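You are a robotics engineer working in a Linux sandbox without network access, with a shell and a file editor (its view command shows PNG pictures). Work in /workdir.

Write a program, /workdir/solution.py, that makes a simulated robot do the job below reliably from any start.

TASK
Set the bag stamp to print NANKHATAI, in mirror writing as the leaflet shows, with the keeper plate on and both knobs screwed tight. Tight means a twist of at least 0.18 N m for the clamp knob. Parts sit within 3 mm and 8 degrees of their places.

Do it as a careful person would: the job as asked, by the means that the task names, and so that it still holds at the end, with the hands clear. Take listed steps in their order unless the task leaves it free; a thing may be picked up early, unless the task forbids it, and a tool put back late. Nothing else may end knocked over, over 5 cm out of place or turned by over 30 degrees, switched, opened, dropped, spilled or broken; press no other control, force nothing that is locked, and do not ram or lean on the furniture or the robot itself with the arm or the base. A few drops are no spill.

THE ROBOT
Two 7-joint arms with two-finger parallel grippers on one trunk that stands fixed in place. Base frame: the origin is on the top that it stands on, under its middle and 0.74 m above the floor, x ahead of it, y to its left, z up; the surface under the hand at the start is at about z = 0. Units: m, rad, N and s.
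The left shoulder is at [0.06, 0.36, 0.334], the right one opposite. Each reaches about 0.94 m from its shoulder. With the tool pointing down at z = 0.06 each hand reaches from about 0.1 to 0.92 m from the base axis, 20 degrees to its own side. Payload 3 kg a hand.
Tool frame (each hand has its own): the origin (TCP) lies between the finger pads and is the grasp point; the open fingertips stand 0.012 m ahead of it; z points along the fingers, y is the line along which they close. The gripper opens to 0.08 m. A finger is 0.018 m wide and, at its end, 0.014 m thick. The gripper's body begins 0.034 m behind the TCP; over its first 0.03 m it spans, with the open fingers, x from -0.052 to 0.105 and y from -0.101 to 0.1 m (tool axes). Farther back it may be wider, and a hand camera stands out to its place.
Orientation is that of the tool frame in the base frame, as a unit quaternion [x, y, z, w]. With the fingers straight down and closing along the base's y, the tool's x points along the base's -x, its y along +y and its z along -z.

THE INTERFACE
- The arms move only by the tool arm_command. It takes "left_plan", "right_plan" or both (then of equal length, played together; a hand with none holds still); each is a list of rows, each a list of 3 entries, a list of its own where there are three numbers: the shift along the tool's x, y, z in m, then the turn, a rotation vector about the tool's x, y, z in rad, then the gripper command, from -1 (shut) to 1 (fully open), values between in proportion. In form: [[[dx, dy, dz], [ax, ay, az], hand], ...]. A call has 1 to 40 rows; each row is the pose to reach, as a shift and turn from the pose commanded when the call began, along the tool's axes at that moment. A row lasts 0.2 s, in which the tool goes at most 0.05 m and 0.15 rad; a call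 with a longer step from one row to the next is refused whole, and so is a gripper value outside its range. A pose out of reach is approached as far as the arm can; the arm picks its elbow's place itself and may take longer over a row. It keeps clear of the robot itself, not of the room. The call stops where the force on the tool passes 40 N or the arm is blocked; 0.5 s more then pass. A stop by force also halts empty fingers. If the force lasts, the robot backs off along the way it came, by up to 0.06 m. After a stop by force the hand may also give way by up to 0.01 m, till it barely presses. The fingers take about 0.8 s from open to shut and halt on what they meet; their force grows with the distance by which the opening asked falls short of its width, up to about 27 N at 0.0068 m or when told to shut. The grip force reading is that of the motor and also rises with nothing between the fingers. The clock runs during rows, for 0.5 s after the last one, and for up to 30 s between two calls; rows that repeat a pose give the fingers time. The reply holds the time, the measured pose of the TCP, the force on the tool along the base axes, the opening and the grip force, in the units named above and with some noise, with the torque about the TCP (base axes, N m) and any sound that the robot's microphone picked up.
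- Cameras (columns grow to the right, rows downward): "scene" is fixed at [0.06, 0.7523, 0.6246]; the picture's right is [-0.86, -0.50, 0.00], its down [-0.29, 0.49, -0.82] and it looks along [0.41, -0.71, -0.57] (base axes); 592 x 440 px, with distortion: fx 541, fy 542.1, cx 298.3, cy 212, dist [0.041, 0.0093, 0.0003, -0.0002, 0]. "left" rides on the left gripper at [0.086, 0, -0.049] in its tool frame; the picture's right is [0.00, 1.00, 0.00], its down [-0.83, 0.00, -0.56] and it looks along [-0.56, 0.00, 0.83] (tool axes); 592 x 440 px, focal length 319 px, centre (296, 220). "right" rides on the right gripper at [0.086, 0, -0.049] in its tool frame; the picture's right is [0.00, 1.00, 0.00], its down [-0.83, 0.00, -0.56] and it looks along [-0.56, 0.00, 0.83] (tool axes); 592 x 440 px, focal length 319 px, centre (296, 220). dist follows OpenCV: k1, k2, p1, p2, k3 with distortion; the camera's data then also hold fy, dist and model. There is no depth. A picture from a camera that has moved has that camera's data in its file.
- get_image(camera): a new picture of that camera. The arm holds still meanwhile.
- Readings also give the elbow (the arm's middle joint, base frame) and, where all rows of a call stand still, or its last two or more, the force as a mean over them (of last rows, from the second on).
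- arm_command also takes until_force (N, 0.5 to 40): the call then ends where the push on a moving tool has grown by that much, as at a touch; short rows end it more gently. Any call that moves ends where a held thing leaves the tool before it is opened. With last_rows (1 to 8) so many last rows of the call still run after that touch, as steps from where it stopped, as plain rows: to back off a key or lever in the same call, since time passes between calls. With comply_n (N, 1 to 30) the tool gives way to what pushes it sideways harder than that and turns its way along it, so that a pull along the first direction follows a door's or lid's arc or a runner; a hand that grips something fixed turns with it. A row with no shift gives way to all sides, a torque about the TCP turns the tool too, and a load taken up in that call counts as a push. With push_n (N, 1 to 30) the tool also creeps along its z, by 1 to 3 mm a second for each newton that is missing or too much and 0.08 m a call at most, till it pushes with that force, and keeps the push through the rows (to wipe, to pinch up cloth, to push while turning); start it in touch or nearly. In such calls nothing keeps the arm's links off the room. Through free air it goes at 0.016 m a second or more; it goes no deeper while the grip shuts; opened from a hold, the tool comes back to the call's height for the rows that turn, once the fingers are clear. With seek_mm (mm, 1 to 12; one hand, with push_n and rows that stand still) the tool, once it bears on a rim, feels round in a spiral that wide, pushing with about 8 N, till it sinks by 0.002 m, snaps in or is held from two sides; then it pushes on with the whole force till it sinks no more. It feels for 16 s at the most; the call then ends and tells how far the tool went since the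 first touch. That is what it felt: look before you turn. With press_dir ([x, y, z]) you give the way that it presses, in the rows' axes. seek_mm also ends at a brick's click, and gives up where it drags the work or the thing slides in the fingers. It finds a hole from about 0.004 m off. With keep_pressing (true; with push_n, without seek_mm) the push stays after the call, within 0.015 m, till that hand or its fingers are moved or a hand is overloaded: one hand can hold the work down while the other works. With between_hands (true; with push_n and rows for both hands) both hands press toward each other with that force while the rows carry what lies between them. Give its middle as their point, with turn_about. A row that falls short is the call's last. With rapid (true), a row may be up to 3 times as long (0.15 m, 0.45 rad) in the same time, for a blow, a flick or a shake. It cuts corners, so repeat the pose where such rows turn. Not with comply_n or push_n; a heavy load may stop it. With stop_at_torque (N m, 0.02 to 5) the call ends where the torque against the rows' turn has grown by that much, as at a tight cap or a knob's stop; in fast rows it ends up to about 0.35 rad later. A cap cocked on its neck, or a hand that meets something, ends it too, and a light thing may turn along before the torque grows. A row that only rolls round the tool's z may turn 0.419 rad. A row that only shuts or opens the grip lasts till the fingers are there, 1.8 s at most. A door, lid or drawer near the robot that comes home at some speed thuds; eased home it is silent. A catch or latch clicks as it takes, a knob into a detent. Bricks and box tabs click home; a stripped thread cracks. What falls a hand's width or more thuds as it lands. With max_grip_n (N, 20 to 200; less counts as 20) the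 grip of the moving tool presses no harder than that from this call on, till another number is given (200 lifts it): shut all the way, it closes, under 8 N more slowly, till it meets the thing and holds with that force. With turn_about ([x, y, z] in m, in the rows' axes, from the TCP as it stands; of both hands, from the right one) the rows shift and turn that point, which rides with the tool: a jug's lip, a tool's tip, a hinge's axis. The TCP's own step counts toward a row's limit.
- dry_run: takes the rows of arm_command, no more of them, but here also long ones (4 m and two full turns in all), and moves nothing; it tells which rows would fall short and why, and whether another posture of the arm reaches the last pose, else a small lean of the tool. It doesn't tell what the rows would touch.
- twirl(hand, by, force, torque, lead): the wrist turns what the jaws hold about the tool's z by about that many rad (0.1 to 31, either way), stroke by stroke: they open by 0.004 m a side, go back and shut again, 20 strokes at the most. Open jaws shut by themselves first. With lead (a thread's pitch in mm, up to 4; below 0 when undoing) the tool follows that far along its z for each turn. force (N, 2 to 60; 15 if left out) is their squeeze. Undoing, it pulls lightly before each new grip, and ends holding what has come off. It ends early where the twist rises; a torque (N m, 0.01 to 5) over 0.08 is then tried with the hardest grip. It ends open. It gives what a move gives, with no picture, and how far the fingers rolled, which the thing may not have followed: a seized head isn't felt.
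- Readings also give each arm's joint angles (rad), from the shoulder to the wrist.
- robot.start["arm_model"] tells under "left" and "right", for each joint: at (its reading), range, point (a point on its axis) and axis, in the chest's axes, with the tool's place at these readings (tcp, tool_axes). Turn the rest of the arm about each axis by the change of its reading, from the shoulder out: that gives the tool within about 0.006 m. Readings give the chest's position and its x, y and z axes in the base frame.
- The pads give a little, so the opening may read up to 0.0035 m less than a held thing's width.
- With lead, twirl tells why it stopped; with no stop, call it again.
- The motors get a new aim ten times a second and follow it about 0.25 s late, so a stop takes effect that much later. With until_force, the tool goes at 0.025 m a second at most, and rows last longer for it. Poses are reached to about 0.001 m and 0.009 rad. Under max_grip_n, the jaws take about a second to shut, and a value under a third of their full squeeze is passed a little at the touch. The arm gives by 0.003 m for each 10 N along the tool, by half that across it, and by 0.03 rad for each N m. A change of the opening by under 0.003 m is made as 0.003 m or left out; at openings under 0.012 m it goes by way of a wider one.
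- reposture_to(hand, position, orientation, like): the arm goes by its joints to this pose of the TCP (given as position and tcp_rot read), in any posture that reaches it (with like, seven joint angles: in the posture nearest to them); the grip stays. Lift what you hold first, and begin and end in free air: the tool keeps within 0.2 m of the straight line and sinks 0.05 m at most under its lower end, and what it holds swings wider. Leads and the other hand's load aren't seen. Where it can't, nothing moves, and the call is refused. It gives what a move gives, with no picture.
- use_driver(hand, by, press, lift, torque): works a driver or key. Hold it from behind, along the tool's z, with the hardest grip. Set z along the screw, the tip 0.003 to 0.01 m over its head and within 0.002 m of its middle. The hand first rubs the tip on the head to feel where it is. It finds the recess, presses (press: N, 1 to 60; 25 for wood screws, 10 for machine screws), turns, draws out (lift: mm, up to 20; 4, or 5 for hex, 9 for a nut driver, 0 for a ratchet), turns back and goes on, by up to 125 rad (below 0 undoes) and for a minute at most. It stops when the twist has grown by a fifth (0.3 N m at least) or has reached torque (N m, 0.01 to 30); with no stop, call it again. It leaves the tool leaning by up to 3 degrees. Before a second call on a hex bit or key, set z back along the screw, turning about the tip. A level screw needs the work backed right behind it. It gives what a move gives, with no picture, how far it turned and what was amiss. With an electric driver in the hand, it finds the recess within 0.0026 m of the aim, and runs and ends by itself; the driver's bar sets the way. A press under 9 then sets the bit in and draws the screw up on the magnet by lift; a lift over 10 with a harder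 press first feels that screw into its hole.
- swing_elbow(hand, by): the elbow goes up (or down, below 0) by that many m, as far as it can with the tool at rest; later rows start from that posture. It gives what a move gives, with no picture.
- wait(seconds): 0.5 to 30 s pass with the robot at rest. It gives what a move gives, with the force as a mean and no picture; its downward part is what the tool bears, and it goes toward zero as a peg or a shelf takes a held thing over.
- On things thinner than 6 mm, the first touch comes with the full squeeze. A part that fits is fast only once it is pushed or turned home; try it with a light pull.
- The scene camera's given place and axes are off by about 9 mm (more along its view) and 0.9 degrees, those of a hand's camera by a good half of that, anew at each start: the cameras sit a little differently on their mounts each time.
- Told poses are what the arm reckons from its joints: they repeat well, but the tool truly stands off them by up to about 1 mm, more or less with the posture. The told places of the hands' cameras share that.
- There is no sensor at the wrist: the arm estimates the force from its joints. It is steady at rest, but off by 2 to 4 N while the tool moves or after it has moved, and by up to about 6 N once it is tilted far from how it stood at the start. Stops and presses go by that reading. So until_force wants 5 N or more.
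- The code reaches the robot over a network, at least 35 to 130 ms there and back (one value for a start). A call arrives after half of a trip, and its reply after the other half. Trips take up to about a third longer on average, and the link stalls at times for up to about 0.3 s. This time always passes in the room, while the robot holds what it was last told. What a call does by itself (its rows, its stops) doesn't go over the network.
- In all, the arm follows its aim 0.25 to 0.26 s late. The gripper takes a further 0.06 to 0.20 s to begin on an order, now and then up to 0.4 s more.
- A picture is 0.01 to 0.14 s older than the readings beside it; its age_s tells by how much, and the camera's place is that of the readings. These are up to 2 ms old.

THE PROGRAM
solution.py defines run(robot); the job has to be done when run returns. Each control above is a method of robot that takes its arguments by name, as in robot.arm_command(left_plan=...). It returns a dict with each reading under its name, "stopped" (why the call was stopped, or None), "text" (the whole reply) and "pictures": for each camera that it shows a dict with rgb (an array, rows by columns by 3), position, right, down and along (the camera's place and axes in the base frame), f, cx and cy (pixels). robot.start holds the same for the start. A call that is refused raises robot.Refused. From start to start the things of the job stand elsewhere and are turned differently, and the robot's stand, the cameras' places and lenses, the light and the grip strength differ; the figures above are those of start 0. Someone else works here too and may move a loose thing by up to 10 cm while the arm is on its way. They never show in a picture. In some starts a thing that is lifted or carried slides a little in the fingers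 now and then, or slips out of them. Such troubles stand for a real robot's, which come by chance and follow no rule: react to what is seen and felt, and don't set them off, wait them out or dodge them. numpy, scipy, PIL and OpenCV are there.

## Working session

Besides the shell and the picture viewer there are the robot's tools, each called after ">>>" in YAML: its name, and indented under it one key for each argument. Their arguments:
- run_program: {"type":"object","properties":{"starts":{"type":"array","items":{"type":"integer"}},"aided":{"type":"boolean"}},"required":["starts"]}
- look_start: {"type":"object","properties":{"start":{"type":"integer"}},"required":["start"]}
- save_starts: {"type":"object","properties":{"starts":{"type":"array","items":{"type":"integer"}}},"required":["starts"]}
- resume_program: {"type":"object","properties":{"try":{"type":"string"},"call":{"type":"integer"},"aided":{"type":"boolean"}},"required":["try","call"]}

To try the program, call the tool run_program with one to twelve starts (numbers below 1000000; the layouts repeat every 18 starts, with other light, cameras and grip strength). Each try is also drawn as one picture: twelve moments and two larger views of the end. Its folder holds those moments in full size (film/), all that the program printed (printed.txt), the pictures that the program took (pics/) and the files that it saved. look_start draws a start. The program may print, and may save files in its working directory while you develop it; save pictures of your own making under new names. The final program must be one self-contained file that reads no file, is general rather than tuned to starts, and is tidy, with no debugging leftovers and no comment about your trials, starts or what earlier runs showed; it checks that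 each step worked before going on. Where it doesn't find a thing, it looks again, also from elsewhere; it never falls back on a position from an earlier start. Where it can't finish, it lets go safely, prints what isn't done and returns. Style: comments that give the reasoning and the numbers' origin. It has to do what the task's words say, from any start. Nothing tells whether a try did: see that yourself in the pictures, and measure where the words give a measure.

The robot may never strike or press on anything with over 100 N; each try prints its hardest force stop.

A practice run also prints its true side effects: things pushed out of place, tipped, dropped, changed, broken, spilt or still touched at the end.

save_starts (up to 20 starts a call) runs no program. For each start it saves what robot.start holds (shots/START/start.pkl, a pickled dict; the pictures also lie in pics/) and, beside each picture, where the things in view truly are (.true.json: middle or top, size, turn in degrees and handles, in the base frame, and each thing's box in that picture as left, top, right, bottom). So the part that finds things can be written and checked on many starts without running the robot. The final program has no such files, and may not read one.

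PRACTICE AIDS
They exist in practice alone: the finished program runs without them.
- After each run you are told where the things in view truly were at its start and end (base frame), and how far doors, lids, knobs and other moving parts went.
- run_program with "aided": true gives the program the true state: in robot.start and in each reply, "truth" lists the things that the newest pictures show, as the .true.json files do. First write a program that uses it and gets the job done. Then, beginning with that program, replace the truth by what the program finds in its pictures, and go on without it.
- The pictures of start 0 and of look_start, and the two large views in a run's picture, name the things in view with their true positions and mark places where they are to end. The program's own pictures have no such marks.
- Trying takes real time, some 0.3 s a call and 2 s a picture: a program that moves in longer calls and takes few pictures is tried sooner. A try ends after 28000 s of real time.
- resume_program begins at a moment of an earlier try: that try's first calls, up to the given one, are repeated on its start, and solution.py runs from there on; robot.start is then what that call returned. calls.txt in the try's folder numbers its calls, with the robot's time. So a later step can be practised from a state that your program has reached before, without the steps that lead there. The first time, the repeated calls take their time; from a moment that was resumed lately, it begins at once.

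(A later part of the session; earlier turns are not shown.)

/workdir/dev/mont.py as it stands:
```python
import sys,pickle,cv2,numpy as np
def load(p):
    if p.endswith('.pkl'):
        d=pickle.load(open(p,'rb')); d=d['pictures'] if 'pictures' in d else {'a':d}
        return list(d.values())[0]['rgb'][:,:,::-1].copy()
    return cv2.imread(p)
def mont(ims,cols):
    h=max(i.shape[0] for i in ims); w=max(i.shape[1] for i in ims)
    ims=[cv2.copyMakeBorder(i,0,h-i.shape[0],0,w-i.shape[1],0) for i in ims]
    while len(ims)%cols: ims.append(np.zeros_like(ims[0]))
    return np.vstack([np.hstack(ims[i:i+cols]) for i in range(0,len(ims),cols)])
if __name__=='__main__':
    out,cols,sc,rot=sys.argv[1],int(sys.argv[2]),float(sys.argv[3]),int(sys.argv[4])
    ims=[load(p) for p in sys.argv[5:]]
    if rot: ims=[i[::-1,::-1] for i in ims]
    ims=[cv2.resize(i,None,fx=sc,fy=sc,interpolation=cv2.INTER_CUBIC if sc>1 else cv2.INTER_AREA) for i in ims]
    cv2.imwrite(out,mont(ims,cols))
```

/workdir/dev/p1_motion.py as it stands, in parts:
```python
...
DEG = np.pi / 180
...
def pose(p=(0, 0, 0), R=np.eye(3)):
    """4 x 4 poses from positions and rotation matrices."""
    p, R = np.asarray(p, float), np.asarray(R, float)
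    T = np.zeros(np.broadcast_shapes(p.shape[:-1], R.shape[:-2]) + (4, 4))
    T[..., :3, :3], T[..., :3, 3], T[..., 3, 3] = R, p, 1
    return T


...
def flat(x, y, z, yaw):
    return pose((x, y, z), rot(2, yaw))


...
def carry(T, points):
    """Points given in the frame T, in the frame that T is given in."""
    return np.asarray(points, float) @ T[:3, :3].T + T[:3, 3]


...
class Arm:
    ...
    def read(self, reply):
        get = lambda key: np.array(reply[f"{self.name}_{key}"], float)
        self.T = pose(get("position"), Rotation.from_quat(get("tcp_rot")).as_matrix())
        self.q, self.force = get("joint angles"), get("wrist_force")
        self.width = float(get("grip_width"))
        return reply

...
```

```bash
cd /workdir; R=$(ls -d runs/* | tail -1); echo $R; cat $R/log.txt
```

```text
runs/004_start0
park [-0.55 -0.63 -0.03  2.44 -0.02  1.33 -0.06]
right survey cost 0.54 yaw 0.00 err [-0.31 -0.1   0.23] q [-0.24 -0.38  0.08  2.64 -0.04  1.29 -0.15] cpu 0.04
right survey cost 0.33 yaw 0.00 err [-0.01  0.5  -0.27] q [ 0.3  -0.31  0.06  2.59  0.17  1.26  0.27] cpu 0.03
right survey cost 1.35 yaw 0.00 err [-0.21  0.2   0.13] q [-0.6   0.    1.34  2.26  0.3   1.21  0.59] cpu 0.04
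right calib cost 2.82 yaw 2.65 err [-0.09  0.25 -0.02] q [-0.94  0.3   1.93  2.8  -1.2   0.86 -0.64] cpu 0.03
right calib cost 2.12 yaw 4.22 err [ 0.19 -0.5   0.  ] q [-1.06  0.47  1.64  2.8  -0.99  0.52 -2.74] cpu 0.03
right calib cost 1.54 yaw 5.79 err [ 0.5   0.27 -0.14] q [-1.11  0.86  1.54  2.72 -0.82  0.83  1.7 ] cpu 0.04
right calib cost 1.08 yaw 7.37 err [ 0.15  0.02 -0.18] q [-0.47  0.64  1.28  2.44 -0.77  1.14  0.36] cpu 0.03
right calib cost 1.36 yaw 3.44 err [-0.65 -0.07  0.19] q [-1.03  0.72  1.65  2.68 -1.05  0.86 -1.95] cpu 0.04
right calib cost 1.01 yaw 6.58 err [-0.04 -0.27  0.15] q [-0.99  0.55  1.63  2.68 -0.61  0.85  0.91] cpu 0.04
right plate cost 1.34 yaw 1.38 err [-0.14  0.26 -0.02] q [-1.31  0.84  1.66  2.7  -1.18  1.47 -0.08] cpu 0.04
right plate cost 3.68 yaw -0.19 err [ 0.47  0.57 -0.07] q [-1.11 -0.84  1.61  2.88  1.37  0.87 -0.56] cpu 0.05
right knob cost 1.80 yaw 0.52 err [-0.14  0.16 -0.27] q [-0.93 -0.96  1.71  2.79  1.22  1.1  -0.9 ] cpu 0.09
right knob cost 2.91 yaw 0.00 err [ 0.11 -0.2   0.33] q [-1.23 -1.01  1.67  2.94  1.31  1.15 -0.88] cpu 0.06
park [-1.19 -0.72  0.46  2.43  0.31  1.39 -0.39]
left survey cost 0.55 yaw 0.00 err [ 0.19 -0.1  -0.37] q [ 0.4  -0.26  0.04  2.54  0.2   1.25  0.35] cpu 0.04
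left survey cost 0.36 yaw 0.00 err [ 0.19  0.2  -0.47] q [-0.12 -0.37 -0.04  2.64 -0.08  1.29 -0.11] cpu 0.03
left board cost 0.40 yaw -0.52 err [-0.23 -0.29 -0.04] q [ 0.1   0.12  0.17  2.43 -0.16  1.1  -0.14] cpu 0.08
left board cost 1.40 yaw -0.52 err [-0.43  0.01 -0.14] q [ 0.24 -0.2   0.14  2.82 -0.05  1.02 -0.12] cpu 0.06
left board cost 0.47 yaw -1.57 err [-0.8   0.12 -0.94] q [ 0.69 -0.03  0.31  2.63 -0.31  1.   -0.35] cpu 0.07
left board cost 0.36 yaw -1.57 err [ 0.    0.12 -0.34] q [ 0.72  0.17  0.05  2.36 -0.43  1.02 -0.5 ] cpu 0.10
left block cost 2.94 yaw 0.52 err [ 0.35 -0.04  0.46] q [ 0.56  0.18 -0.1   2.75 -2.67 -0.34 -2.62] cpu 0.08
left block cost 1.07 yaw -2.09 err [-0.16  0.35 -0.04] q [ 0.22  0.17 -0.13  2.66 -0.48  0.27 -1.54] cpu 0.08
left block cost 1.61 yaw -0.52 err [0.19 0.36 0.09] q [ 0.22  0.01  0.23  2.8  -0.05  0.84 -0.04] cpu 0.07
left block cost 0.37 yaw -1.05 err [-0.16 -0.29  0.29] q [ 0.78  0.22  0.25  2.53 -0.08  0.91  0.05] cpu 0.07
left block cost 0.12 yaw -1.05 err [ 0.84 -0.09  0.09] q [ 0.72  0.2   0.2   2.52 -0.12  0.94 -0.02] cpu 0.07
left block cost 2.56 yaw 2.09 err [-0.26  0.15 -0.24] q [-0.4   0.16  0.06  2.72 -2.55 -0.27 -1.97] cpu 0.07
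left block cost 2.90 yaw -0.52 err [-0.41 -0.34  0.19] q [ 0.49 -0.03 -0.16  2.86 -0.13  0.82 -0.07] cpu 0.06
left block cost 0.40 yaw -1.05 err [-0.04 -0.65 -0.24] q [ 0.72  0.28  0.03  2.42 -0.1   0.61 -0.22] cpu 0.07
left block cost 2.40 yaw -0.52 err [-0.21 -0.14  0.39] q [ 0.55 -0.09 -0.11  2.94 -0.08  0.8  -0.03] cpu 0.05
left block cost 0.37 yaw -0.52 err [ 0.09  0.16 -0.61] q [ 0.5   0.31 -0.11  2.34 -0.04  1.   -0.11] cpu 0.09
left block cost 0.35 yaw -0.52 err [-0.21  0.26 -0.31] q [0.46 0.1  0.18 2.67 0.05 0.87 0.08] cpu 0.06
left calib cost 1.40 yaw 2.65 err [ 0.21 -0.75 -0.02] q [ 0.46  0.23  0.62  2.47 -1.49  0.39 -1.2 ] cpu 0.04
left calib cost 0.72 yaw 4.22 err [ 0.39  0.2  -0.3 ] q [ 0.46  0.33  0.6   2.29 -0.41  0.65 -0.68] cpu 0.03
left calib cost 0.57 yaw 5.79 err [ 0.    0.57 -0.24] q [ 0.47  0.46  0.58  2.04 -0.09  1.    0.61] cpu 0.03
left calib cost 0.93 yaw 7.37 err [ 0.25  0.02 -0.48] q [0.4  0.34 0.61 2.44 0.69 0.29 1.39] cpu 0.03
left calib cost 0.91 yaw 3.44 err [ 0.15  0.13 -0.41] q [ 0.43  0.29  0.58  2.28 -0.27  0.64 -1.63] cpu 0.03
left calib cost 0.57 yaw 6.58 err [ 0.06  0.13 -0.15] q [0.46 0.33 0.56 2.26 0.11 0.67 1.22] cpu 0.03
park [-0.54 -0.63 -0.04  2.44 -0.03  1.33 -0.07]
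```

>>> run_program:
  starts: [2,5,6,8,9,12,15,7]
  aided: true

```text
start 2: the program ran to its end; ended at 110 s after 81 calls; force stops 0; side effects: none; picture: runs/005_start2/film.png
truly, at the start (base frame, m): stamp holder middle [0.3, 0.006, 0.017], turned -19.0 degrees; letter n block middle [0.354, 0.293, 0.024], turned 94.0 degrees; letter a block middle [0.33, 0.365, 0.024], turned 121.0 degrees; letter n block middle [0.369, 0.455, 0.024], turned 36.0 degrees; letter k block middle [0.276, 0.434, 0.024], turned -107.0 degrees; letter h block middle [0.34, 0.331, 0.024], turned 115.0 degrees; letter a block middle [0.377, 0.247, 0.016], turned -23.0 degrees; letter t block middle [0.418, 0.465, 0.024], turned 130.0 degrees; letter a block middle [0.19, 0.453, 0.007], turned -13.0 degrees; letter i block middle [0.419, 0.349, 0.024], turned 111.0 degrees; keeper plate middle [0.355, -0.165, 0.022], turned 0.0 degrees; clamp knob middle [0.421, -0.232, 0.014], turned -71.0 degrees; clamp knob middle [0.387, -0.104, 0.014], turned 142.0 degrees; stamp leaflet middle [0.616, 0.079, 0.133], turned -88.0 degrees; letter l block middle [0.403, 0.416, 0.024], turned -83.0 degrees; letter board middle [0.337, 0.382, 0.004], turned -83.0 degrees
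truly, at the end (base frame, m): stamp holder middle [0.3, 0.006, 0.017], turned -19.0 degrees; letter n block middle [0.354, 0.293, 0.024], turned 94.0 degrees; letter a block middle [0.33, 0.365, 0.024], turned 121.0 degrees; letter n block middle [0.369, 0.455, 0.024], turned 36.0 degrees; letter k block middle [0.276, 0.434, 0.024], turned -107.0 degrees; letter h block middle [0.34, 0.331, 0.024], turned 115.0 degrees; letter a block middle [0.377, 0.247, 0.016], turned -23.0 degrees; letter t block middle [0.418, 0.465, 0.024], turned 130.0 degrees; letter a block middle [0.19, 0.453, 0.007], turned -13.0 degrees; letter i block middle [0.419, 0.349, 0.024], turned 111.0 degrees; keeper plate middle [0.355, -0.165, 0.022], turned 0.0 degrees; clamp knob middle [0.421, -0.232, 0.014], turned -71.0 degrees; clamp knob middle [0.387, -0.104, 0.014], turned 142.0 degrees; letter l block middle [0.403, 0.416, 0.024], turned -83.0 degrees; red towel middle [0.47, -0.434, 0.021], its own corners [[0.528, -0.528, 0.004], [0.454, -0.461, 0.001], [0.38, -0.429, 0.005], [0.515, -0.37, 0.007]], 20% lying open
done 36

start 5: the program ran to its end; ended at 123 s after 85 calls; force stops 0; side effects: none; picture: runs/005_start5/film.png
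truly, at the start (base frame, m): stamp holder middle [0.309, 0.037, 0.017], turned 41.0 degrees; letter n block middle [0.298, 0.318, 0.024], turned 70.0 degrees; letter a block middle [0.321, 0.214, 0.024], turned 128.0 degrees; letter n block middle [0.381, 0.408, 0.024], turned 97.0 degrees; letter k block middle [0.417, 0.352, 0.007], turned 96.0 degrees; letter h block middle [0.332, 0.407, 0.024], turned 55.0 degrees; letter a block middle [0.186, 0.226, 0.024], turned -125.0 degrees; letter t block middle [0.237, 0.385, 0.024], turned -18.0 degrees; letter a block middle [0.38, 0.247, 0.024], turned -63.0 degrees; letter i block middle [0.382, 0.198, 0.024], turned -95.0 degrees; keeper plate middle [0.3, -0.201, 0.022], turned -3.0 degrees; clamp knob middle [0.339, -0.153, 0.014], turned -79.0 degrees; clamp knob middle [0.284, -0.347, 0.006], turned -114.0 degrees; stamp leaflet middle [0.568, 0.029, 0.133], turned -90.0 degrees; letter l block middle [0.351, 0.327, 0.024], turned -89.0 degrees; letter board middle [0.281, 0.301, 0.004], turned -89.0 degrees
truly, at the end (base frame, m): stamp holder middle [0.309, 0.037, 0.017], turned 41.0 degrees; letter n block middle [0.298, 0.318, 0.024], turned 70.0 degrees; letter a block middle [0.321, 0.214, 0.024], turned 128.0 degrees; letter n block middle [0.381, 0.408, 0.024], turned 97.0 degrees; letter k block middle [0.417, 0.352, 0.007], turned 96.0 degrees; letter h block middle [0.332, 0.407, 0.024], turned 55.0 degrees; letter a block middle [0.186, 0.226, 0.024], turned -125.0 degrees; letter t block middle [0.237, 0.385, 0.024], turned -18.0 degrees; letter a block middle [0.38, 0.247, 0.024], turned -63.0 degrees; letter i block middle [0.382, 0.198, 0.024], turned -95.0 degrees; keeper plate middle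 [0.3, -0.201, 0.022], turned -3.0 degrees; clamp knob middle [0.339, -0.153, 0.014], turned -79.0 degrees; red towel middle [0.42, -0.484, 0.021], its own corners [[0.478, -0.578, 0.004], [0.404, -0.511, 0.001], [0.33, -0.479, 0.005], [0.465, -0.42, 0.007]], 20% lying open
done 36

start 6: the program ran to its end; ended at 123 s after 86 calls; force stops 0; side effects: none; picture: runs/005_start6/film.png
truly, at the start (base frame, m): stamp holder middle [0.306, 0.034, 0.017], turned -9.0 degrees; letter n block middle [0.232, 0.412, 0.024], turned 160.0 degrees; letter a block middle [0.184, 0.366, 0.007], turned 150.0 degrees; letter n block middle [0.195, 0.315, 0.007], turned -154.0 degrees; letter k block middle [0.271, 0.386, 0.024], turned -48.0 degrees; letter h block middle [0.484, 0.35, 0.007], turned -129.0 degrees; letter a block middle [0.325, 0.214, 0.024], turned 9.0 degrees; letter t block middle [0.188, 0.223, 0.011], turned -90.0 degrees; letter a block middle [0.326, 0.388, 0.024], turned -136.0 degrees; letter i block middle [0.471, 0.246, 0.007], turned -77.0 degrees; keeper plate middle [0.349, -0.244, 0.022], turned 3.0 degrees; clamp knob middle [0.262, -0.19, 0.014], turned -58.0 degrees; clamp knob middle [0.307, -0.312, 0.014], turned -34.0 degrees; stamp leaflet middle [0.622, -0.07, 0.133], turned -92.0 degrees; letter l block middle [0.405, 0.335, 0.024], turned -90.0 degrees; letter board middle [0.335, 0.31, 0.004], turned -90.0 degrees
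truly, at the end (base frame, m): stamp holder middle [0.306, 0.034, 0.017], turned -9.0 degrees; letter n block middle [0.232, 0.412, 0.024], turned 160.0 degrees; letter a block middle [0.184, 0.366, 0.007], turned 150.0 degrees; letter n block middle [0.195, 0.315, 0.007], turned -154.0 degrees; letter k block middle [0.271, 0.386, 0.024], turned -48.0 degrees; letter h block middle [0.484, 0.35, 0.007], turned -129.0 degrees; letter a block middle [0.325, 0.214, 0.024], turned 9.0 degrees; letter t block middle [0.188, 0.223, 0.011], turned -90.0 degrees; letter a block middle [0.326, 0.388, 0.024], turned -136.0 degrees; letter i block middle [0.471, 0.246, 0.007], turned -77.0 degrees; keeper plate middle [0.349, -0.244, 0.022], turned 3.0 degrees; clamp knob middle [0.262, -0.19, 0.014], turned -58.0 degrees; clamp knob middle [0.307, -0.312, 0.014], turned -34.0 degrees; red towel middle [0.47, -0.484, 0.021], its own corners [[0.528, -0.578, 0.004], [0.454, -0.511, 0.001], [0.38, -0.479, 0.005], [0.515, -0.42, 0.007]], 20% lying open
done 33

start 8: the program ran to its end; ended at 113 s after 84 calls; force stops 0; side effects: none; picture: runs/005_start8/film.png
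truly, at the start (base frame, m): stamp holder middle [0.357, -0.198, 0.017], turned 165.0 degrees; letter n block middle [0.479, -0.013, 0.016], turned -50.0 degrees; letter a block middle [0.321, 0.07, 0.024], turned 18.0 degrees; letter n block middle [0.323, 0.139, 0.024], turned -131.0 degrees; letter k block middle [0.227, 0.069, 0.024], turned -138.0 degrees; letter h block middle [0.377, 0.044, 0.024], turned -113.0 degrees; letter a block middle [0.248, 0.184, 0.024], turned 179.0 degrees; letter t block middle [0.285, 0.014, 0.024], turned 129.0 degrees; letter a block middle [0.433, 0.243, 0.007], turned -21.0 degrees; letter i block middle [0.311, 0.25, 0.007], turned -54.0 degrees; keeper plate middle [0.355, -0.414, 0.022], turned 0.0 degrees; clamp knob middle [0.237, -0.525, 0.011], turned 34.0 degrees; clamp knob middle [0.335, -0.353, 0.014], turned 18.0 degrees; stamp leaflet middle [0.621, -0.175, 0.133], turned -90.0 degrees; letter l block middle [0.405, 0.135, 0.024], turned -90.0 degrees; keeper board middle [0.355, -0.434, 0.01], turned -90.0 degrees
truly, at the end (base frame, m): stamp holder middle [0.357, -0.198, 0.017], turned 165.0 degrees; letter n block middle [0.479, -0.013, 0.016], turned -50.0 degrees; letter a block middle [0.321, 0.07, 0.024], turned 18.0 degrees; letter n block middle [0.323, 0.139, 0.024], turned -131.0 degrees; letter k block middle [0.227, 0.069, 0.024], turned -138.0 degrees; letter h block middle [0.377, 0.044, 0.024], turned -113.0 degrees; letter a block middle [0.248, 0.184, 0.024], turned 179.0 degrees; letter t block middle [0.285, 0.014, 0.024], turned 129.0 degrees; letter a block middle [0.433, 0.243, 0.007], turned -21.0 degrees; letter i block middle [0.311, 0.25, 0.007], turned -54.0 degrees; keeper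 plate middle [0.355, -0.414, 0.022], turned 0.0 degrees; clamp knob middle [0.237, -0.525, 0.011], turned 34.0 degrees; clamp knob middle [0.335, -0.353, 0.014], turned 18.0 degrees; red towel middle [0.47, -0.684, 0.021], its own corners [[0.528, -0.778, 0.004], [0.454, -0.71, 0.001], [0.38, -0.679, 0.005], [0.516, -0.62, 0.007]], 20% lying open; keeper board middle [0.355, -0.434, 0.01], turned -90.0 degrees
done 36

start 9: the program ran to its end; ended at 140 s after 93 calls; force stops 0; side effects: none; picture: runs/005_start9/film.png
truly, at the start (base frame, m): stamp holder middle [0.299, 0.061, 0.017], turned -173.0 degrees; letter n block middle [0.43, 0.379, 0.011], turned -88.0 degrees; letter a block middle [0.198, 0.173, 0.007], turned -165.0 degrees; letter n block middle [0.305, 0.333, 0.024], turned -35.0 degrees; letter k block middle [0.178, 0.268, 0.024], turned 2.0 degrees; letter h block middle [0.363, 0.448, 0.007], turned 143.0 degrees; letter a block middle [0.264, 0.225, 0.024], turned -79.0 degrees; letter t block middle [0.305, 0.273, 0.024], turned -143.0 degrees; letter a block middle [0.373, 0.273, 0.024], turned -73.0 degrees; letter i block middle [0.352, 0.201, 0.024], turned 94.0 degrees; keeper plate middle [0.305, -0.215, 0.022], turned 0.0 degrees; clamp knob middle [0.296, -0.154, 0.014], turned -28.0 degrees; clamp knob middle [0.248, -0.326, 0.011], turned 80.0 degrees; stamp leaflet middle [0.551, 0.114, 0.133], turned -90.0 degrees; letter l block middle [0.355, 0.335, 0.024], turned -90.0 degrees; letter board middle [0.285, 0.31, 0.004], turned -90.0 degrees
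truly, at the end (base frame, m): stamp holder middle [0.299, 0.061, 0.017], turned -173.0 degrees; letter n block middle [0.43, 0.379, 0.011], turned -88.0 degrees; letter a block middle [0.198, 0.173, 0.007], turned -165.0 degrees; letter n block middle [0.305, 0.333, 0.024], turned -35.0 degrees; letter k block middle [0.178, 0.268, 0.024], turned 2.0 degrees; letter h block middle [0.363, 0.448, 0.007], turned 143.0 degrees; letter a block middle [0.264, 0.225, 0.024], turned -79.0 degrees; letter t block middle [0.305, 0.273, 0.024], turned -143.0 degrees; letter a block middle [0.373, 0.273, 0.024], turned -73.0 degrees; letter i block middle [0.352, 0.201, 0.024], turned 94.0 degrees; keeper plate middle [0.305, -0.215, 0.022], turned 0.0 degrees; clamp knob middle [0.296, -0.154, 0.014], turned -28.0 degrees; clamp knob middle [0.248, -0.326, 0.011], turned 80.0 degrees; red towel middle [0.42, -0.484, 0.021], its own corners [[0.478, -0.578, 0.004], [0.404, -0.511, 0.001], [0.33, -0.479, 0.005], [0.466, -0.42, 0.007]], 20% lying open
done 35

start 12: the program ran to its end; ended at 127 s after 85 calls; force stops 0; side effects: none; picture: runs/005_start12/film.png
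truly, at the start (base frame, m): stamp holder middle [0.307, -0.066, 0.017], turned 154.0 degrees; letter n block middle [0.43, 0.326, 0.013], turned -90.0 degrees; letter a block middle [0.309, 0.243, 0.024], turned -18.0 degrees; letter k block middle [0.478, 0.151, 0.007], turned -32.0 degrees; letter h block middle [0.315, 0.354, 0.011], turned 7.0 degrees; letter a block middle [0.412, 0.141, 0.024], turned 171.0 degrees; letter a block middle [0.365, 0.141, 0.024], turned -57.0 degrees; letter i block middle [0.383, 0.101, 0.024], turned -151.0 degrees; keeper plate middle [0.355, -0.315, 0.022], turned 0.0 degrees; clamp knob middle [0.352, -0.257, 0.014], turned -159.0 degrees; clamp knob middle [0.255, -0.44, 0.006], turned -167.0 degrees; stamp leaflet middle [0.62, -0.108, 0.133], turned -93.0 degrees; letter l block middle [0.405, 0.235, 0.024], turned -90.0 degrees; keeper board middle [0.355, -0.335, 0.01], turned -90.0 degrees; letter board middle [0.335, 0.21, 0.004], turned -90.0 degrees; letter e block middle [0.265, 0.185, 0.024], turned -90.0 degrees
truly, at the end (base frame, m): stamp holder middle [0.307, -0.066, 0.017], turned 154.0 degrees; letter n block middle [0.43, 0.326, 0.013], turned -90.0 degrees; letter a block middle [0.309, 0.243, 0.024], turned -18.0 degrees; letter k block middle [0.478, 0.151, 0.007], turned -32.0 degrees; letter h block middle [0.315, 0.354, 0.011], turned 7.0 degrees; letter a block middle [0.412, 0.141, 0.024], turned 171.0 degrees; letter a block middle [0.365, 0.141, 0.024], turned -57.0 degrees; letter i block middle [0.383, 0.101, 0.024], turned -151.0 degrees; keeper plate middle [0.355, -0.315, 0.022], turned 0.0 degrees; clamp knob middle [0.352, -0.257, 0.014], turned -159.0 degrees; clamp knob middle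 [0.255, -0.44, 0.006], turned -167.0 degrees; red towel middle [0.47, -0.584, 0.021], its own corners [[0.528, -0.678, 0.004], [0.454, -0.61, 0.001], [0.38, -0.579, 0.005], [0.516, -0.52, 0.007]], 20% lying open
done 36

start 15: the program ran to its end; ended at 154 s after 94 calls; force stops 0; side effects: none; picture: runs/005_start15/film.png
truly, at the start (base frame, m): stamp holder middle [0.332, 0.047, 0.017], turned 168.0 degrees; letter n block middle [0.308, 0.448, 0.007], turned -100.0 degrees; letter a block middle [0.192, 0.237, 0.007], turned 169.0 degrees; letter n block middle [0.416, 0.283, 0.024], turned -13.0 degrees; letter k block middle [0.402, 0.195, 0.013], turned 90.0 degrees; letter h block middle [0.201, 0.286, 0.007], turned 94.0 degrees; letter a block middle [0.37, 0.285, 0.024], turned -113.0 degrees; letter t block middle [0.2, 0.374, 0.007], turned 101.0 degrees; letter a block middle [0.337, 0.231, 0.024], turned 104.0 degrees; letter i block middle [0.327, 0.268, 0.024], turned -115.0 degrees; keeper plate middle [0.352, -0.176, 0.022], turned 10.0 degrees; clamp knob middle [0.238, -0.252, 0.014], turned -8.0 degrees; clamp knob middle [0.398, -0.342, 0.006], turned -18.0 degrees; stamp leaflet middle [0.623, -0.057, 0.133], turned -90.0 degrees; letter l block middle [0.405, 0.335, 0.024], turned -90.0 degrees; letter board middle [0.335, 0.31, 0.004], turned -90.0 degrees
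truly, at the end (base frame, m): stamp holder middle [0.332, 0.047, 0.017], turned 168.0 degrees; letter n block middle [0.308, 0.448, 0.007], turned -100.0 degrees; letter a block middle [0.192, 0.237, 0.007], turned 169.0 degrees; letter n block middle [0.416, 0.283, 0.024], turned -13.0 degrees; letter k block middle [0.402, 0.195, 0.013], turned 90.0 degrees; letter h block middle [0.201, 0.286, 0.007], turned 94.0 degrees; letter a block middle [0.37, 0.285, 0.024], turned -113.0 degrees; letter t block middle [0.2, 0.374, 0.007], turned 101.0 degrees; letter a block middle [0.337, 0.231, 0.024], turned 104.0 degrees; letter i block middle [0.327, 0.268, 0.024], turned -115.0 degrees; keeper plate middle [0.352, -0.176, 0.022], turned 10.0 degrees; clamp knob middle [0.238, -0.252, 0.014], turned -8.0 degrees; clamp knob middle [0.398, -0.342, 0.006], turned -18.0 degrees; red towel middle [0.47, -0.484, 0.021], its own corners [[0.528, -0.578, 0.004], [0.454, -0.511, 0.001], [0.38, -0.479, 0.005], [0.515, -0.42, 0.007]], 20% lying open
done 34

start 7: the program ran to its end; ended at 115 s after 82 calls; force stops 0; side effects: none; picture: runs/005_start7/film.png
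truly, at the start (base frame, m): stamp holder middle [0.367, -0.084, 0.017], turned 59.0 degrees; letter n block middle [0.251, 0.092, 0.024], turned -39.0 degrees; letter a block middle [0.323, 0.133, 0.024], turned 112.0 degrees; letter n block middle [0.474, 0.149, 0.007], turned 161.0 degrees; letter k block middle [0.35, 0.328, 0.016], turned -85.0 degrees; letter h block middle [0.352, 0.22, 0.024], turned 90.0 degrees; letter a block middle [0.341, 0.185, 0.024], turned 130.0 degrees; letter t block middle [0.421, 0.102, 0.024], turned 173.0 degrees; letter a block middle [0.22, 0.259, 0.016], turned -152.0 degrees; letter i block middle [0.453, 0.25, 0.024], turned -177.0 degrees; keeper plate middle [0.345, -0.313, 0.022], turned 6.0 degrees; clamp knob middle [0.392, -0.409, 0.014], turned -24.0 degrees; clamp knob middle [0.379, -0.257, 0.014], turned 113.0 degrees; stamp leaflet middle [0.613, 0.052, 0.133], turned -85.0 degrees; letter l block middle [0.412, 0.215, 0.024], turned -93.0 degrees; letter board middle [0.341, 0.194, 0.004], turned -93.0 degrees
truly, at the end (base frame, m): stamp holder middle [0.367, -0.084, 0.017], turned 59.0 degrees; letter n block middle [0.251, 0.092, 0.024], turned -39.0 degrees; letter a block middle [0.323, 0.133, 0.024], turned 112.0 degrees; letter n block middle [0.474, 0.149, 0.007], turned 161.0 degrees; letter k block middle [0.35, 0.328, 0.016], turned -85.0 degrees; letter h block middle [0.352, 0.22, 0.024], turned 90.0 degrees; letter a block middle [0.341, 0.185, 0.024], turned 130.0 degrees; letter t block middle [0.421, 0.102, 0.024], turned 173.0 degrees; letter a block middle [0.22, 0.259, 0.016], turned -152.0 degrees; letter i block middle [0.453, 0.25, 0.024], turned -177.0 degrees; keeper plate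 middle [0.345, -0.313, 0.022], turned 6.0 degrees; clamp knob middle [0.392, -0.409, 0.014], turned -24.0 degrees; clamp knob middle [0.379, -0.257, 0.014], turned 113.0 degrees; red towel middle [0.47, -0.584, 0.021], its own corners [[0.528, -0.678, 0.004], [0.454, -0.611, 0.001], [0.38, -0.579, 0.005], [0.515, -0.52, 0.007]], 20% lying open
done 36
```

```bash
cd /workdir; grep -h -E "trouble|no view" runs/*/log.txt; ls runs
```

```text
trouble block the left arm can't take a posture: it found no way there; nothing moved
trouble block the left arm can't take a posture: it found no way there; nothing moved
no view block
trouble block the left arm can't take a posture: it found no way there; nothing moved
trouble block the left arm can't take a posture: it found no way there; nothing moved
trouble knob the right arm can't take a posture: it found no way there; nothing moved
002_start0
003_start0
004_start0
005_start12
005_start15
005_start2
005_start5
005_start6
005_start7
005_start8
005_start9
```

```bash
cd /workdir
cat > dev/data.py <<'EOF'
import pickle, glob, cv2, numpy as np, sys
sys.path.insert(0,'/workdir/dev')
from mont import mont
RUNS={int(p.split('start')[-1]):p for p in sorted(glob.glob('/workdir/runs/00[45]_start*'))}
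def pics(s):
    P=pickle.load(open(RUNS[s]+'/pics.pkl','rb'))
    for p in P: p['rgb']=cv2.imdecode(p['png'],1)
    return P
def things(P):
    tr={}
    for p in P:
        for t in p['truth']: tr[(t['name'],tuple(np.round(t['centre'],2)))]=t
    return list(tr.values())
def show(ims,cols,name='a'): cv2.imwrite(f'/workdir/v/{name}.png',mont([np.ascontiguousarray(i[:,:,::-1]) if i.ndim==3 else cv2.cvtColor(i,cv2.COLOR_GRAY2BGR) for i in ims],cols))
EOF
python3 - <<'EOF'
import sys; sys.path.insert(0,'/workdir/dev')
from data import *
ims=[]
for s in (2,5,6,8,9,15):
    P=pics(s)
    ims.append([p for p in P if p['label']=='survey'][{2:1,5:3,6:4,8:0,9:2,15:3}[s]]['rgb'][::-1,::-1])
show(ims,3)
EOF
```

```text
(no output)
```

View /workdir/v/a.png

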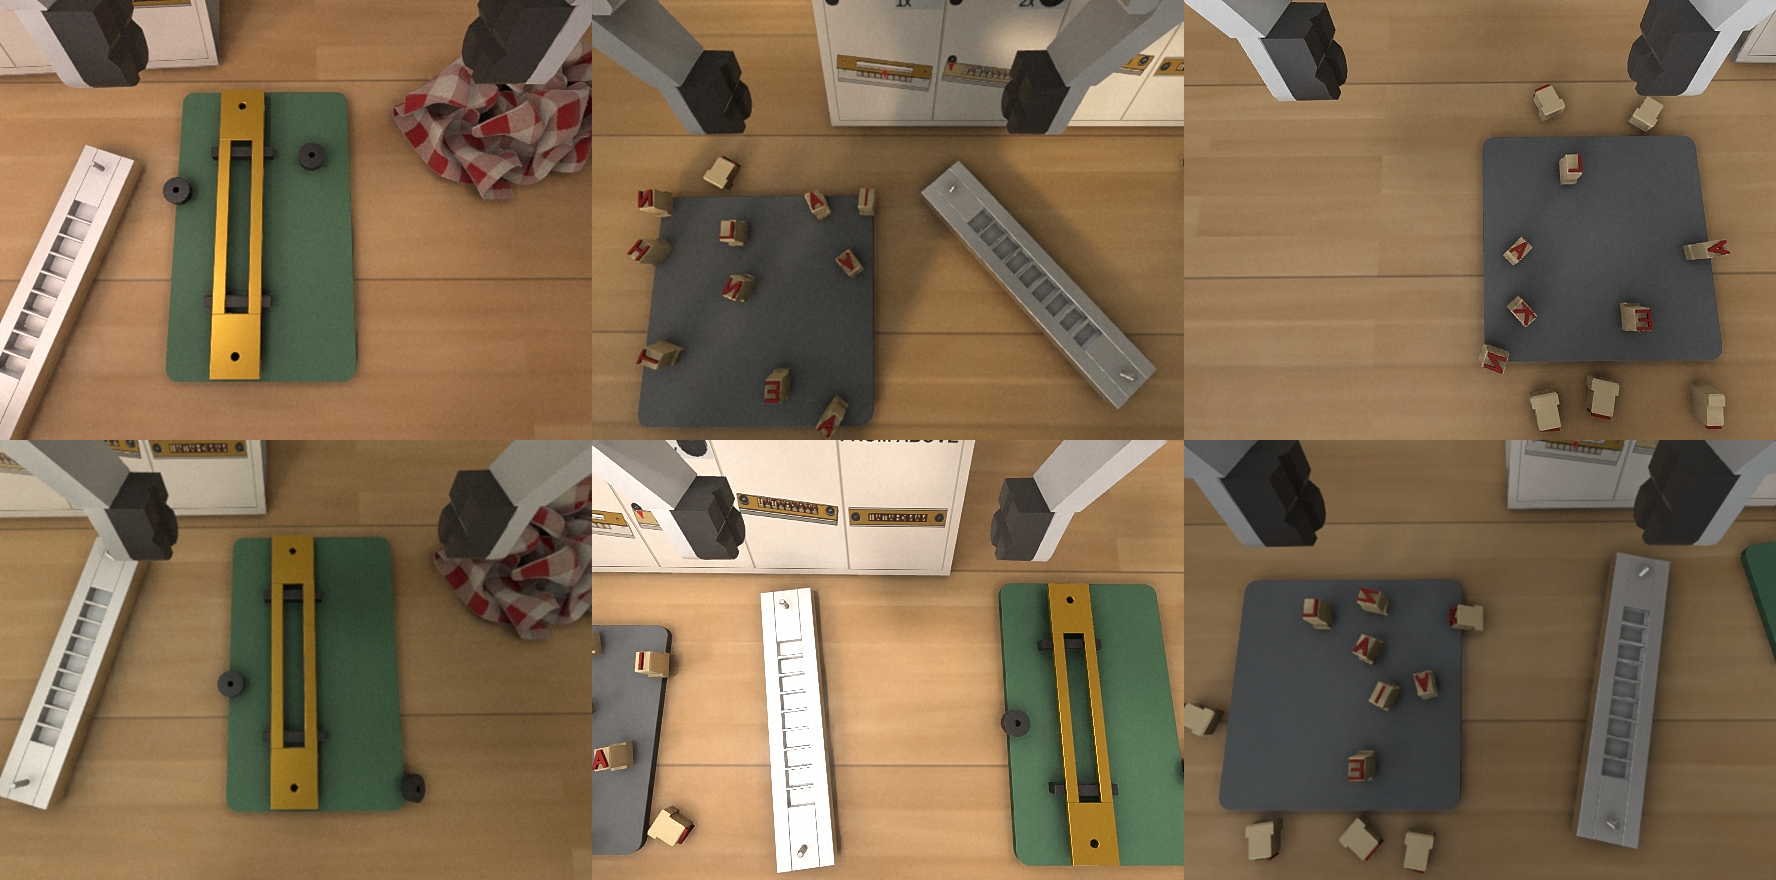

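```bash
cd /workdir && python3 - <<'EOF'
import sys; sys.path.insert(0,'/workdir/dev')
from data import *
exec(open('/workdir/dev/p1_motion.py').read())
def proj(p,X):
    d=np.array(X)-p['position']; z=d@p['along']
    return np.array([p['cx']+p['f']*(d@p['right'])/z,p['cy']+p['f']*(d@p['down'])/z]),z
ims=[]
for s in RUNS:
    P=pics(s); st={}
    for p in P:
        if p['label'] not in('survey',): continue
        im=cv2.GaussianBlur(p['rgb'].astype(np.float32),(0,0),1)+2
        L=np.log(im); u=L[...,1]-L[...,0]; v=L[...,2]-L[...,1]; l=L[...,1]
        wood=(u<-0.12)&(u>-0.6)&(v<-0.15)&(v>-0.8)
        w=np.array([np.median(a[wood]) for a in (u,v,l)])
        st.setdefault(p['arm']+'wood',[]).append(w)
        st.setdefault('woodsd',[]).append([np.percentile(a[wood],90)-np.percentile(a[wood],10) for a in (u,v,l)])
        for t in p['truth']:
            c=np.array(t['centre']); n=t['name']
            F=flat(*c,t['yaw']*DEG)
            if n=='stamp holder': X=carry(F,[0.1,0,0.001])
            elif n=='keeper plate': X=carry(F,[0.098,0,0.002])
            elif n=='keeper board': X=carry(F,[0.055,0.03,-0.002])
            elif n=='letter board': X=carry(F,[0.0,0.0,0.004])
            elif n=='clamp knob': X=carry(F,[0.007,0.0,0.006])
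            elif 'block' in n and t['tilt']>50: X=c; n='block'
            else: continue
            (x,y),z=proj(p,X)
            if 5<x<585 and 5<y<300: st.setdefault(n,[]).append(np.array([a[int(y),int(x)] for a in (u,v,l)])-w)
        if (s,len(ims)%1) and p['arm']=='left' and s in(0,9,6,15,12,7) and len([1 for i in ims if i[0]==s])==0:
            ims.append((s,np.clip((u-w[0])*600+100,0,255).astype(np.uint8)[::-1,::-1]))
    print(s,' '.join(f"{k[-11:]}{np.median(v,0).round(2)}".replace('  ',' ') for k,v in sorted(st.items())))
show([i[1] for i in ims],3)
EOF
```

```text
Traceback (most recent call last):
  File "<stdin>", line 20, in <module>
KeyError: 'yaw'
```

View /workdir/v/a.png

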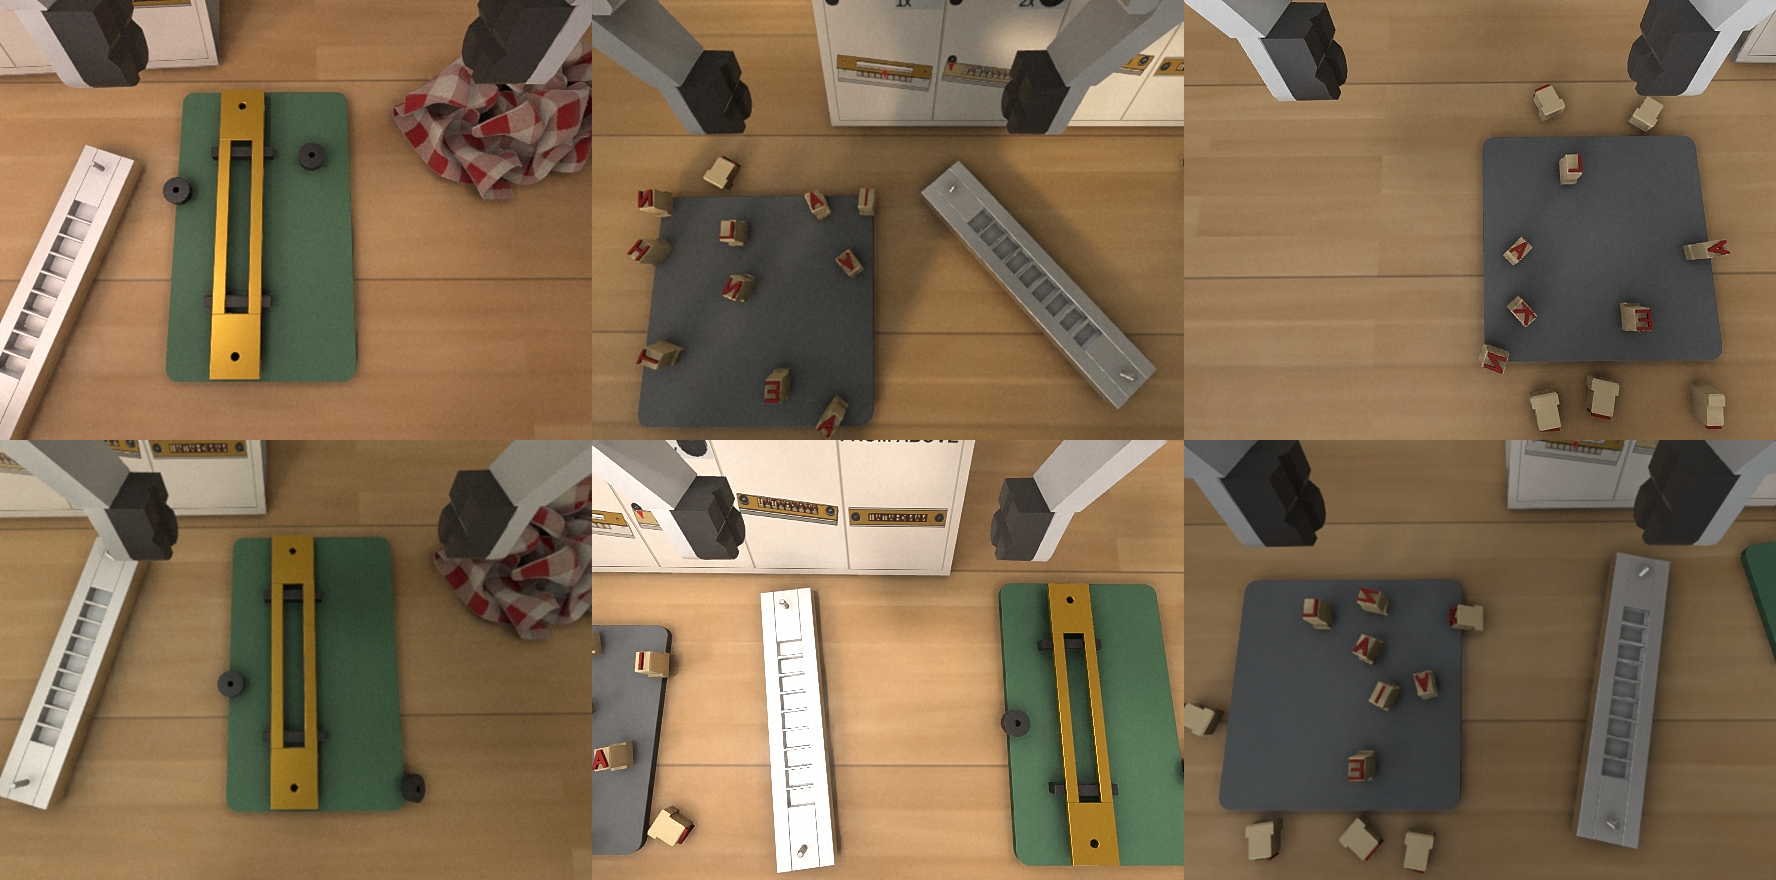

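```bash
cd /workdir && cat > dev/t1.py <<'EOF'
import sys; sys.path.insert(0,'/workdir/dev')
from data import *
exec(open('/workdir/dev/p1_motion.py').read())
def proj(p,X):
    d=np.array(X)-p['position']; z=d@p['along']
    return np.array([p['cx']+p['f']*(d@p['right'])/z,p['cy']+p['f']*(d@p['down'])/z]),z
ims=[]
for s in RUNS:
    P=pics(s); st={}
    for p in P:
        if p['label'] not in('survey',): continue
        im=cv2.GaussianBlur(p['rgb'].astype(np.float32),(0,0),1)+2
        L=np.log(im); u=L[...,1]-L[...,0]; v=L[...,2]-L[...,1]; l=L[...,1]
        wood=(u<-0.12)&(u>-0.6)&(v<-0.15)&(v>-0.8)
        w=np.array([np.median(a[wood]) for a in (u,v,l)])
        st.setdefault(p['arm'][0]+'wood',[]).append(w)
        st.setdefault('sd',[]).append([np.percentile(a[wood],90)-np.percentile(a[wood],10) for a in (u,v,l)])
        for t in p['truth']:
            c=np.array(t['centre']); n=t['name']
            F=flat(*c,t.get('yaw',0)*DEG)
            if n=='stamp holder': X=carry(F,[0.1,0,0.001]); n='hold'
            elif n=='keeper plate': X=carry(F,[0.098,0,0.002]); n='plate'
            elif n=='keeper board': X=carry(F,[0.055,0.03,-0.002]); n='green'
            elif n=='letter board': X=carry(F,[0.0,0.0,0.004]); n='mat'
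            elif n=='clamp knob': X=carry(F,[0.007,0.0,0.006]); n='knob'
            elif 'block' in n and t['tilt']>50: X=c; n='blk'
            else: continue
            (x,y),z=proj(p,X)
            if 5<x<585 and 5<y<300: st.setdefault(n,[]).append(np.array([a[int(y),int(x)] for a in (u,v,l)])-w)
        if p['arm']=='left' and s in(0,9,6,15,12,7) and len([1 for i in ims if i[0]==s])==0:
            ims.append((s,np.clip((u-w[0])*600+100,0,255).astype(np.uint8)[::-1,::-1]))
    print(s,' '.join(f"{k}:{','.join('%d'%(100*x) for x in np.median(v,0))}" for k,v in sorted(st.items())))
show([i[1] for i in ims],3)
EOF
python3 dev/t1.py
```

```text
0 blk:10,7,17 green:59,8,-30 hold:23,35,27 knob:22,35,-85 lwood:-26,-38,473 mat:26,40,-49 rwood:-24,-37,465 sd:6,10,46
12 blk:9,8,1 green:55,9,-29 hold:19,33,53 knob:21,32,-85 lwood:-21,-35,475 mat:23,36,-32 rwood:-22,-35,466 sd:3,9,39
15 blk:9,7,9 green:54,9,-16 hold:20,33,42 knob:20,34,-74 lwood:-21,-34,460 mat:23,35,-32 rwood:-21,-38,473 sd:4,8,42
2 blk:12,9,34 green:54,9,-13 hold:20,31,32 knob:20,29,-101 lwood:-23,-34,498 mat:-28,25,-74 rwood:-31,-39,473 sd:4,8,40
5 blk:9,8,29 green:58,12,-15 hold:24,35,31 knob:24,36,-82 lwood:-26,-43,471 mat:23,37,-53 plate:-1,-73,6 rwood:-13,-37,463 sd:4,9,48
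6 blk:10,7,15 green:57,8,-23 hold:20,32,52 knob:21,32,-71 lwood:-22,-35,466 mat:24,35,-31 rwood:-17,-32,474 sd:4,7,32
7 green:55,8,-33 hold:19,31,44 knob:21,29,-77 lwood:-21,-34,494 mat:22,32,-49 rwood:-22,-37,485 sd:3,8,30
8 blk:10,8,27 green:56,6,-45 hold:20,34,63 knob:19,25,-109 lwood:-22,-39,489 mat:23,35,-42 rwood:-24,-42,466 sd:4,9,41
9 blk:11,7,25 green:54,10,-15 hold:22,33,36 knob:20,27,-93 lwood:-24,-35,493 mat:22,33,-42 plate:-4,-75,-4 rwood:-26,-38,493 sd:4,8,43
```

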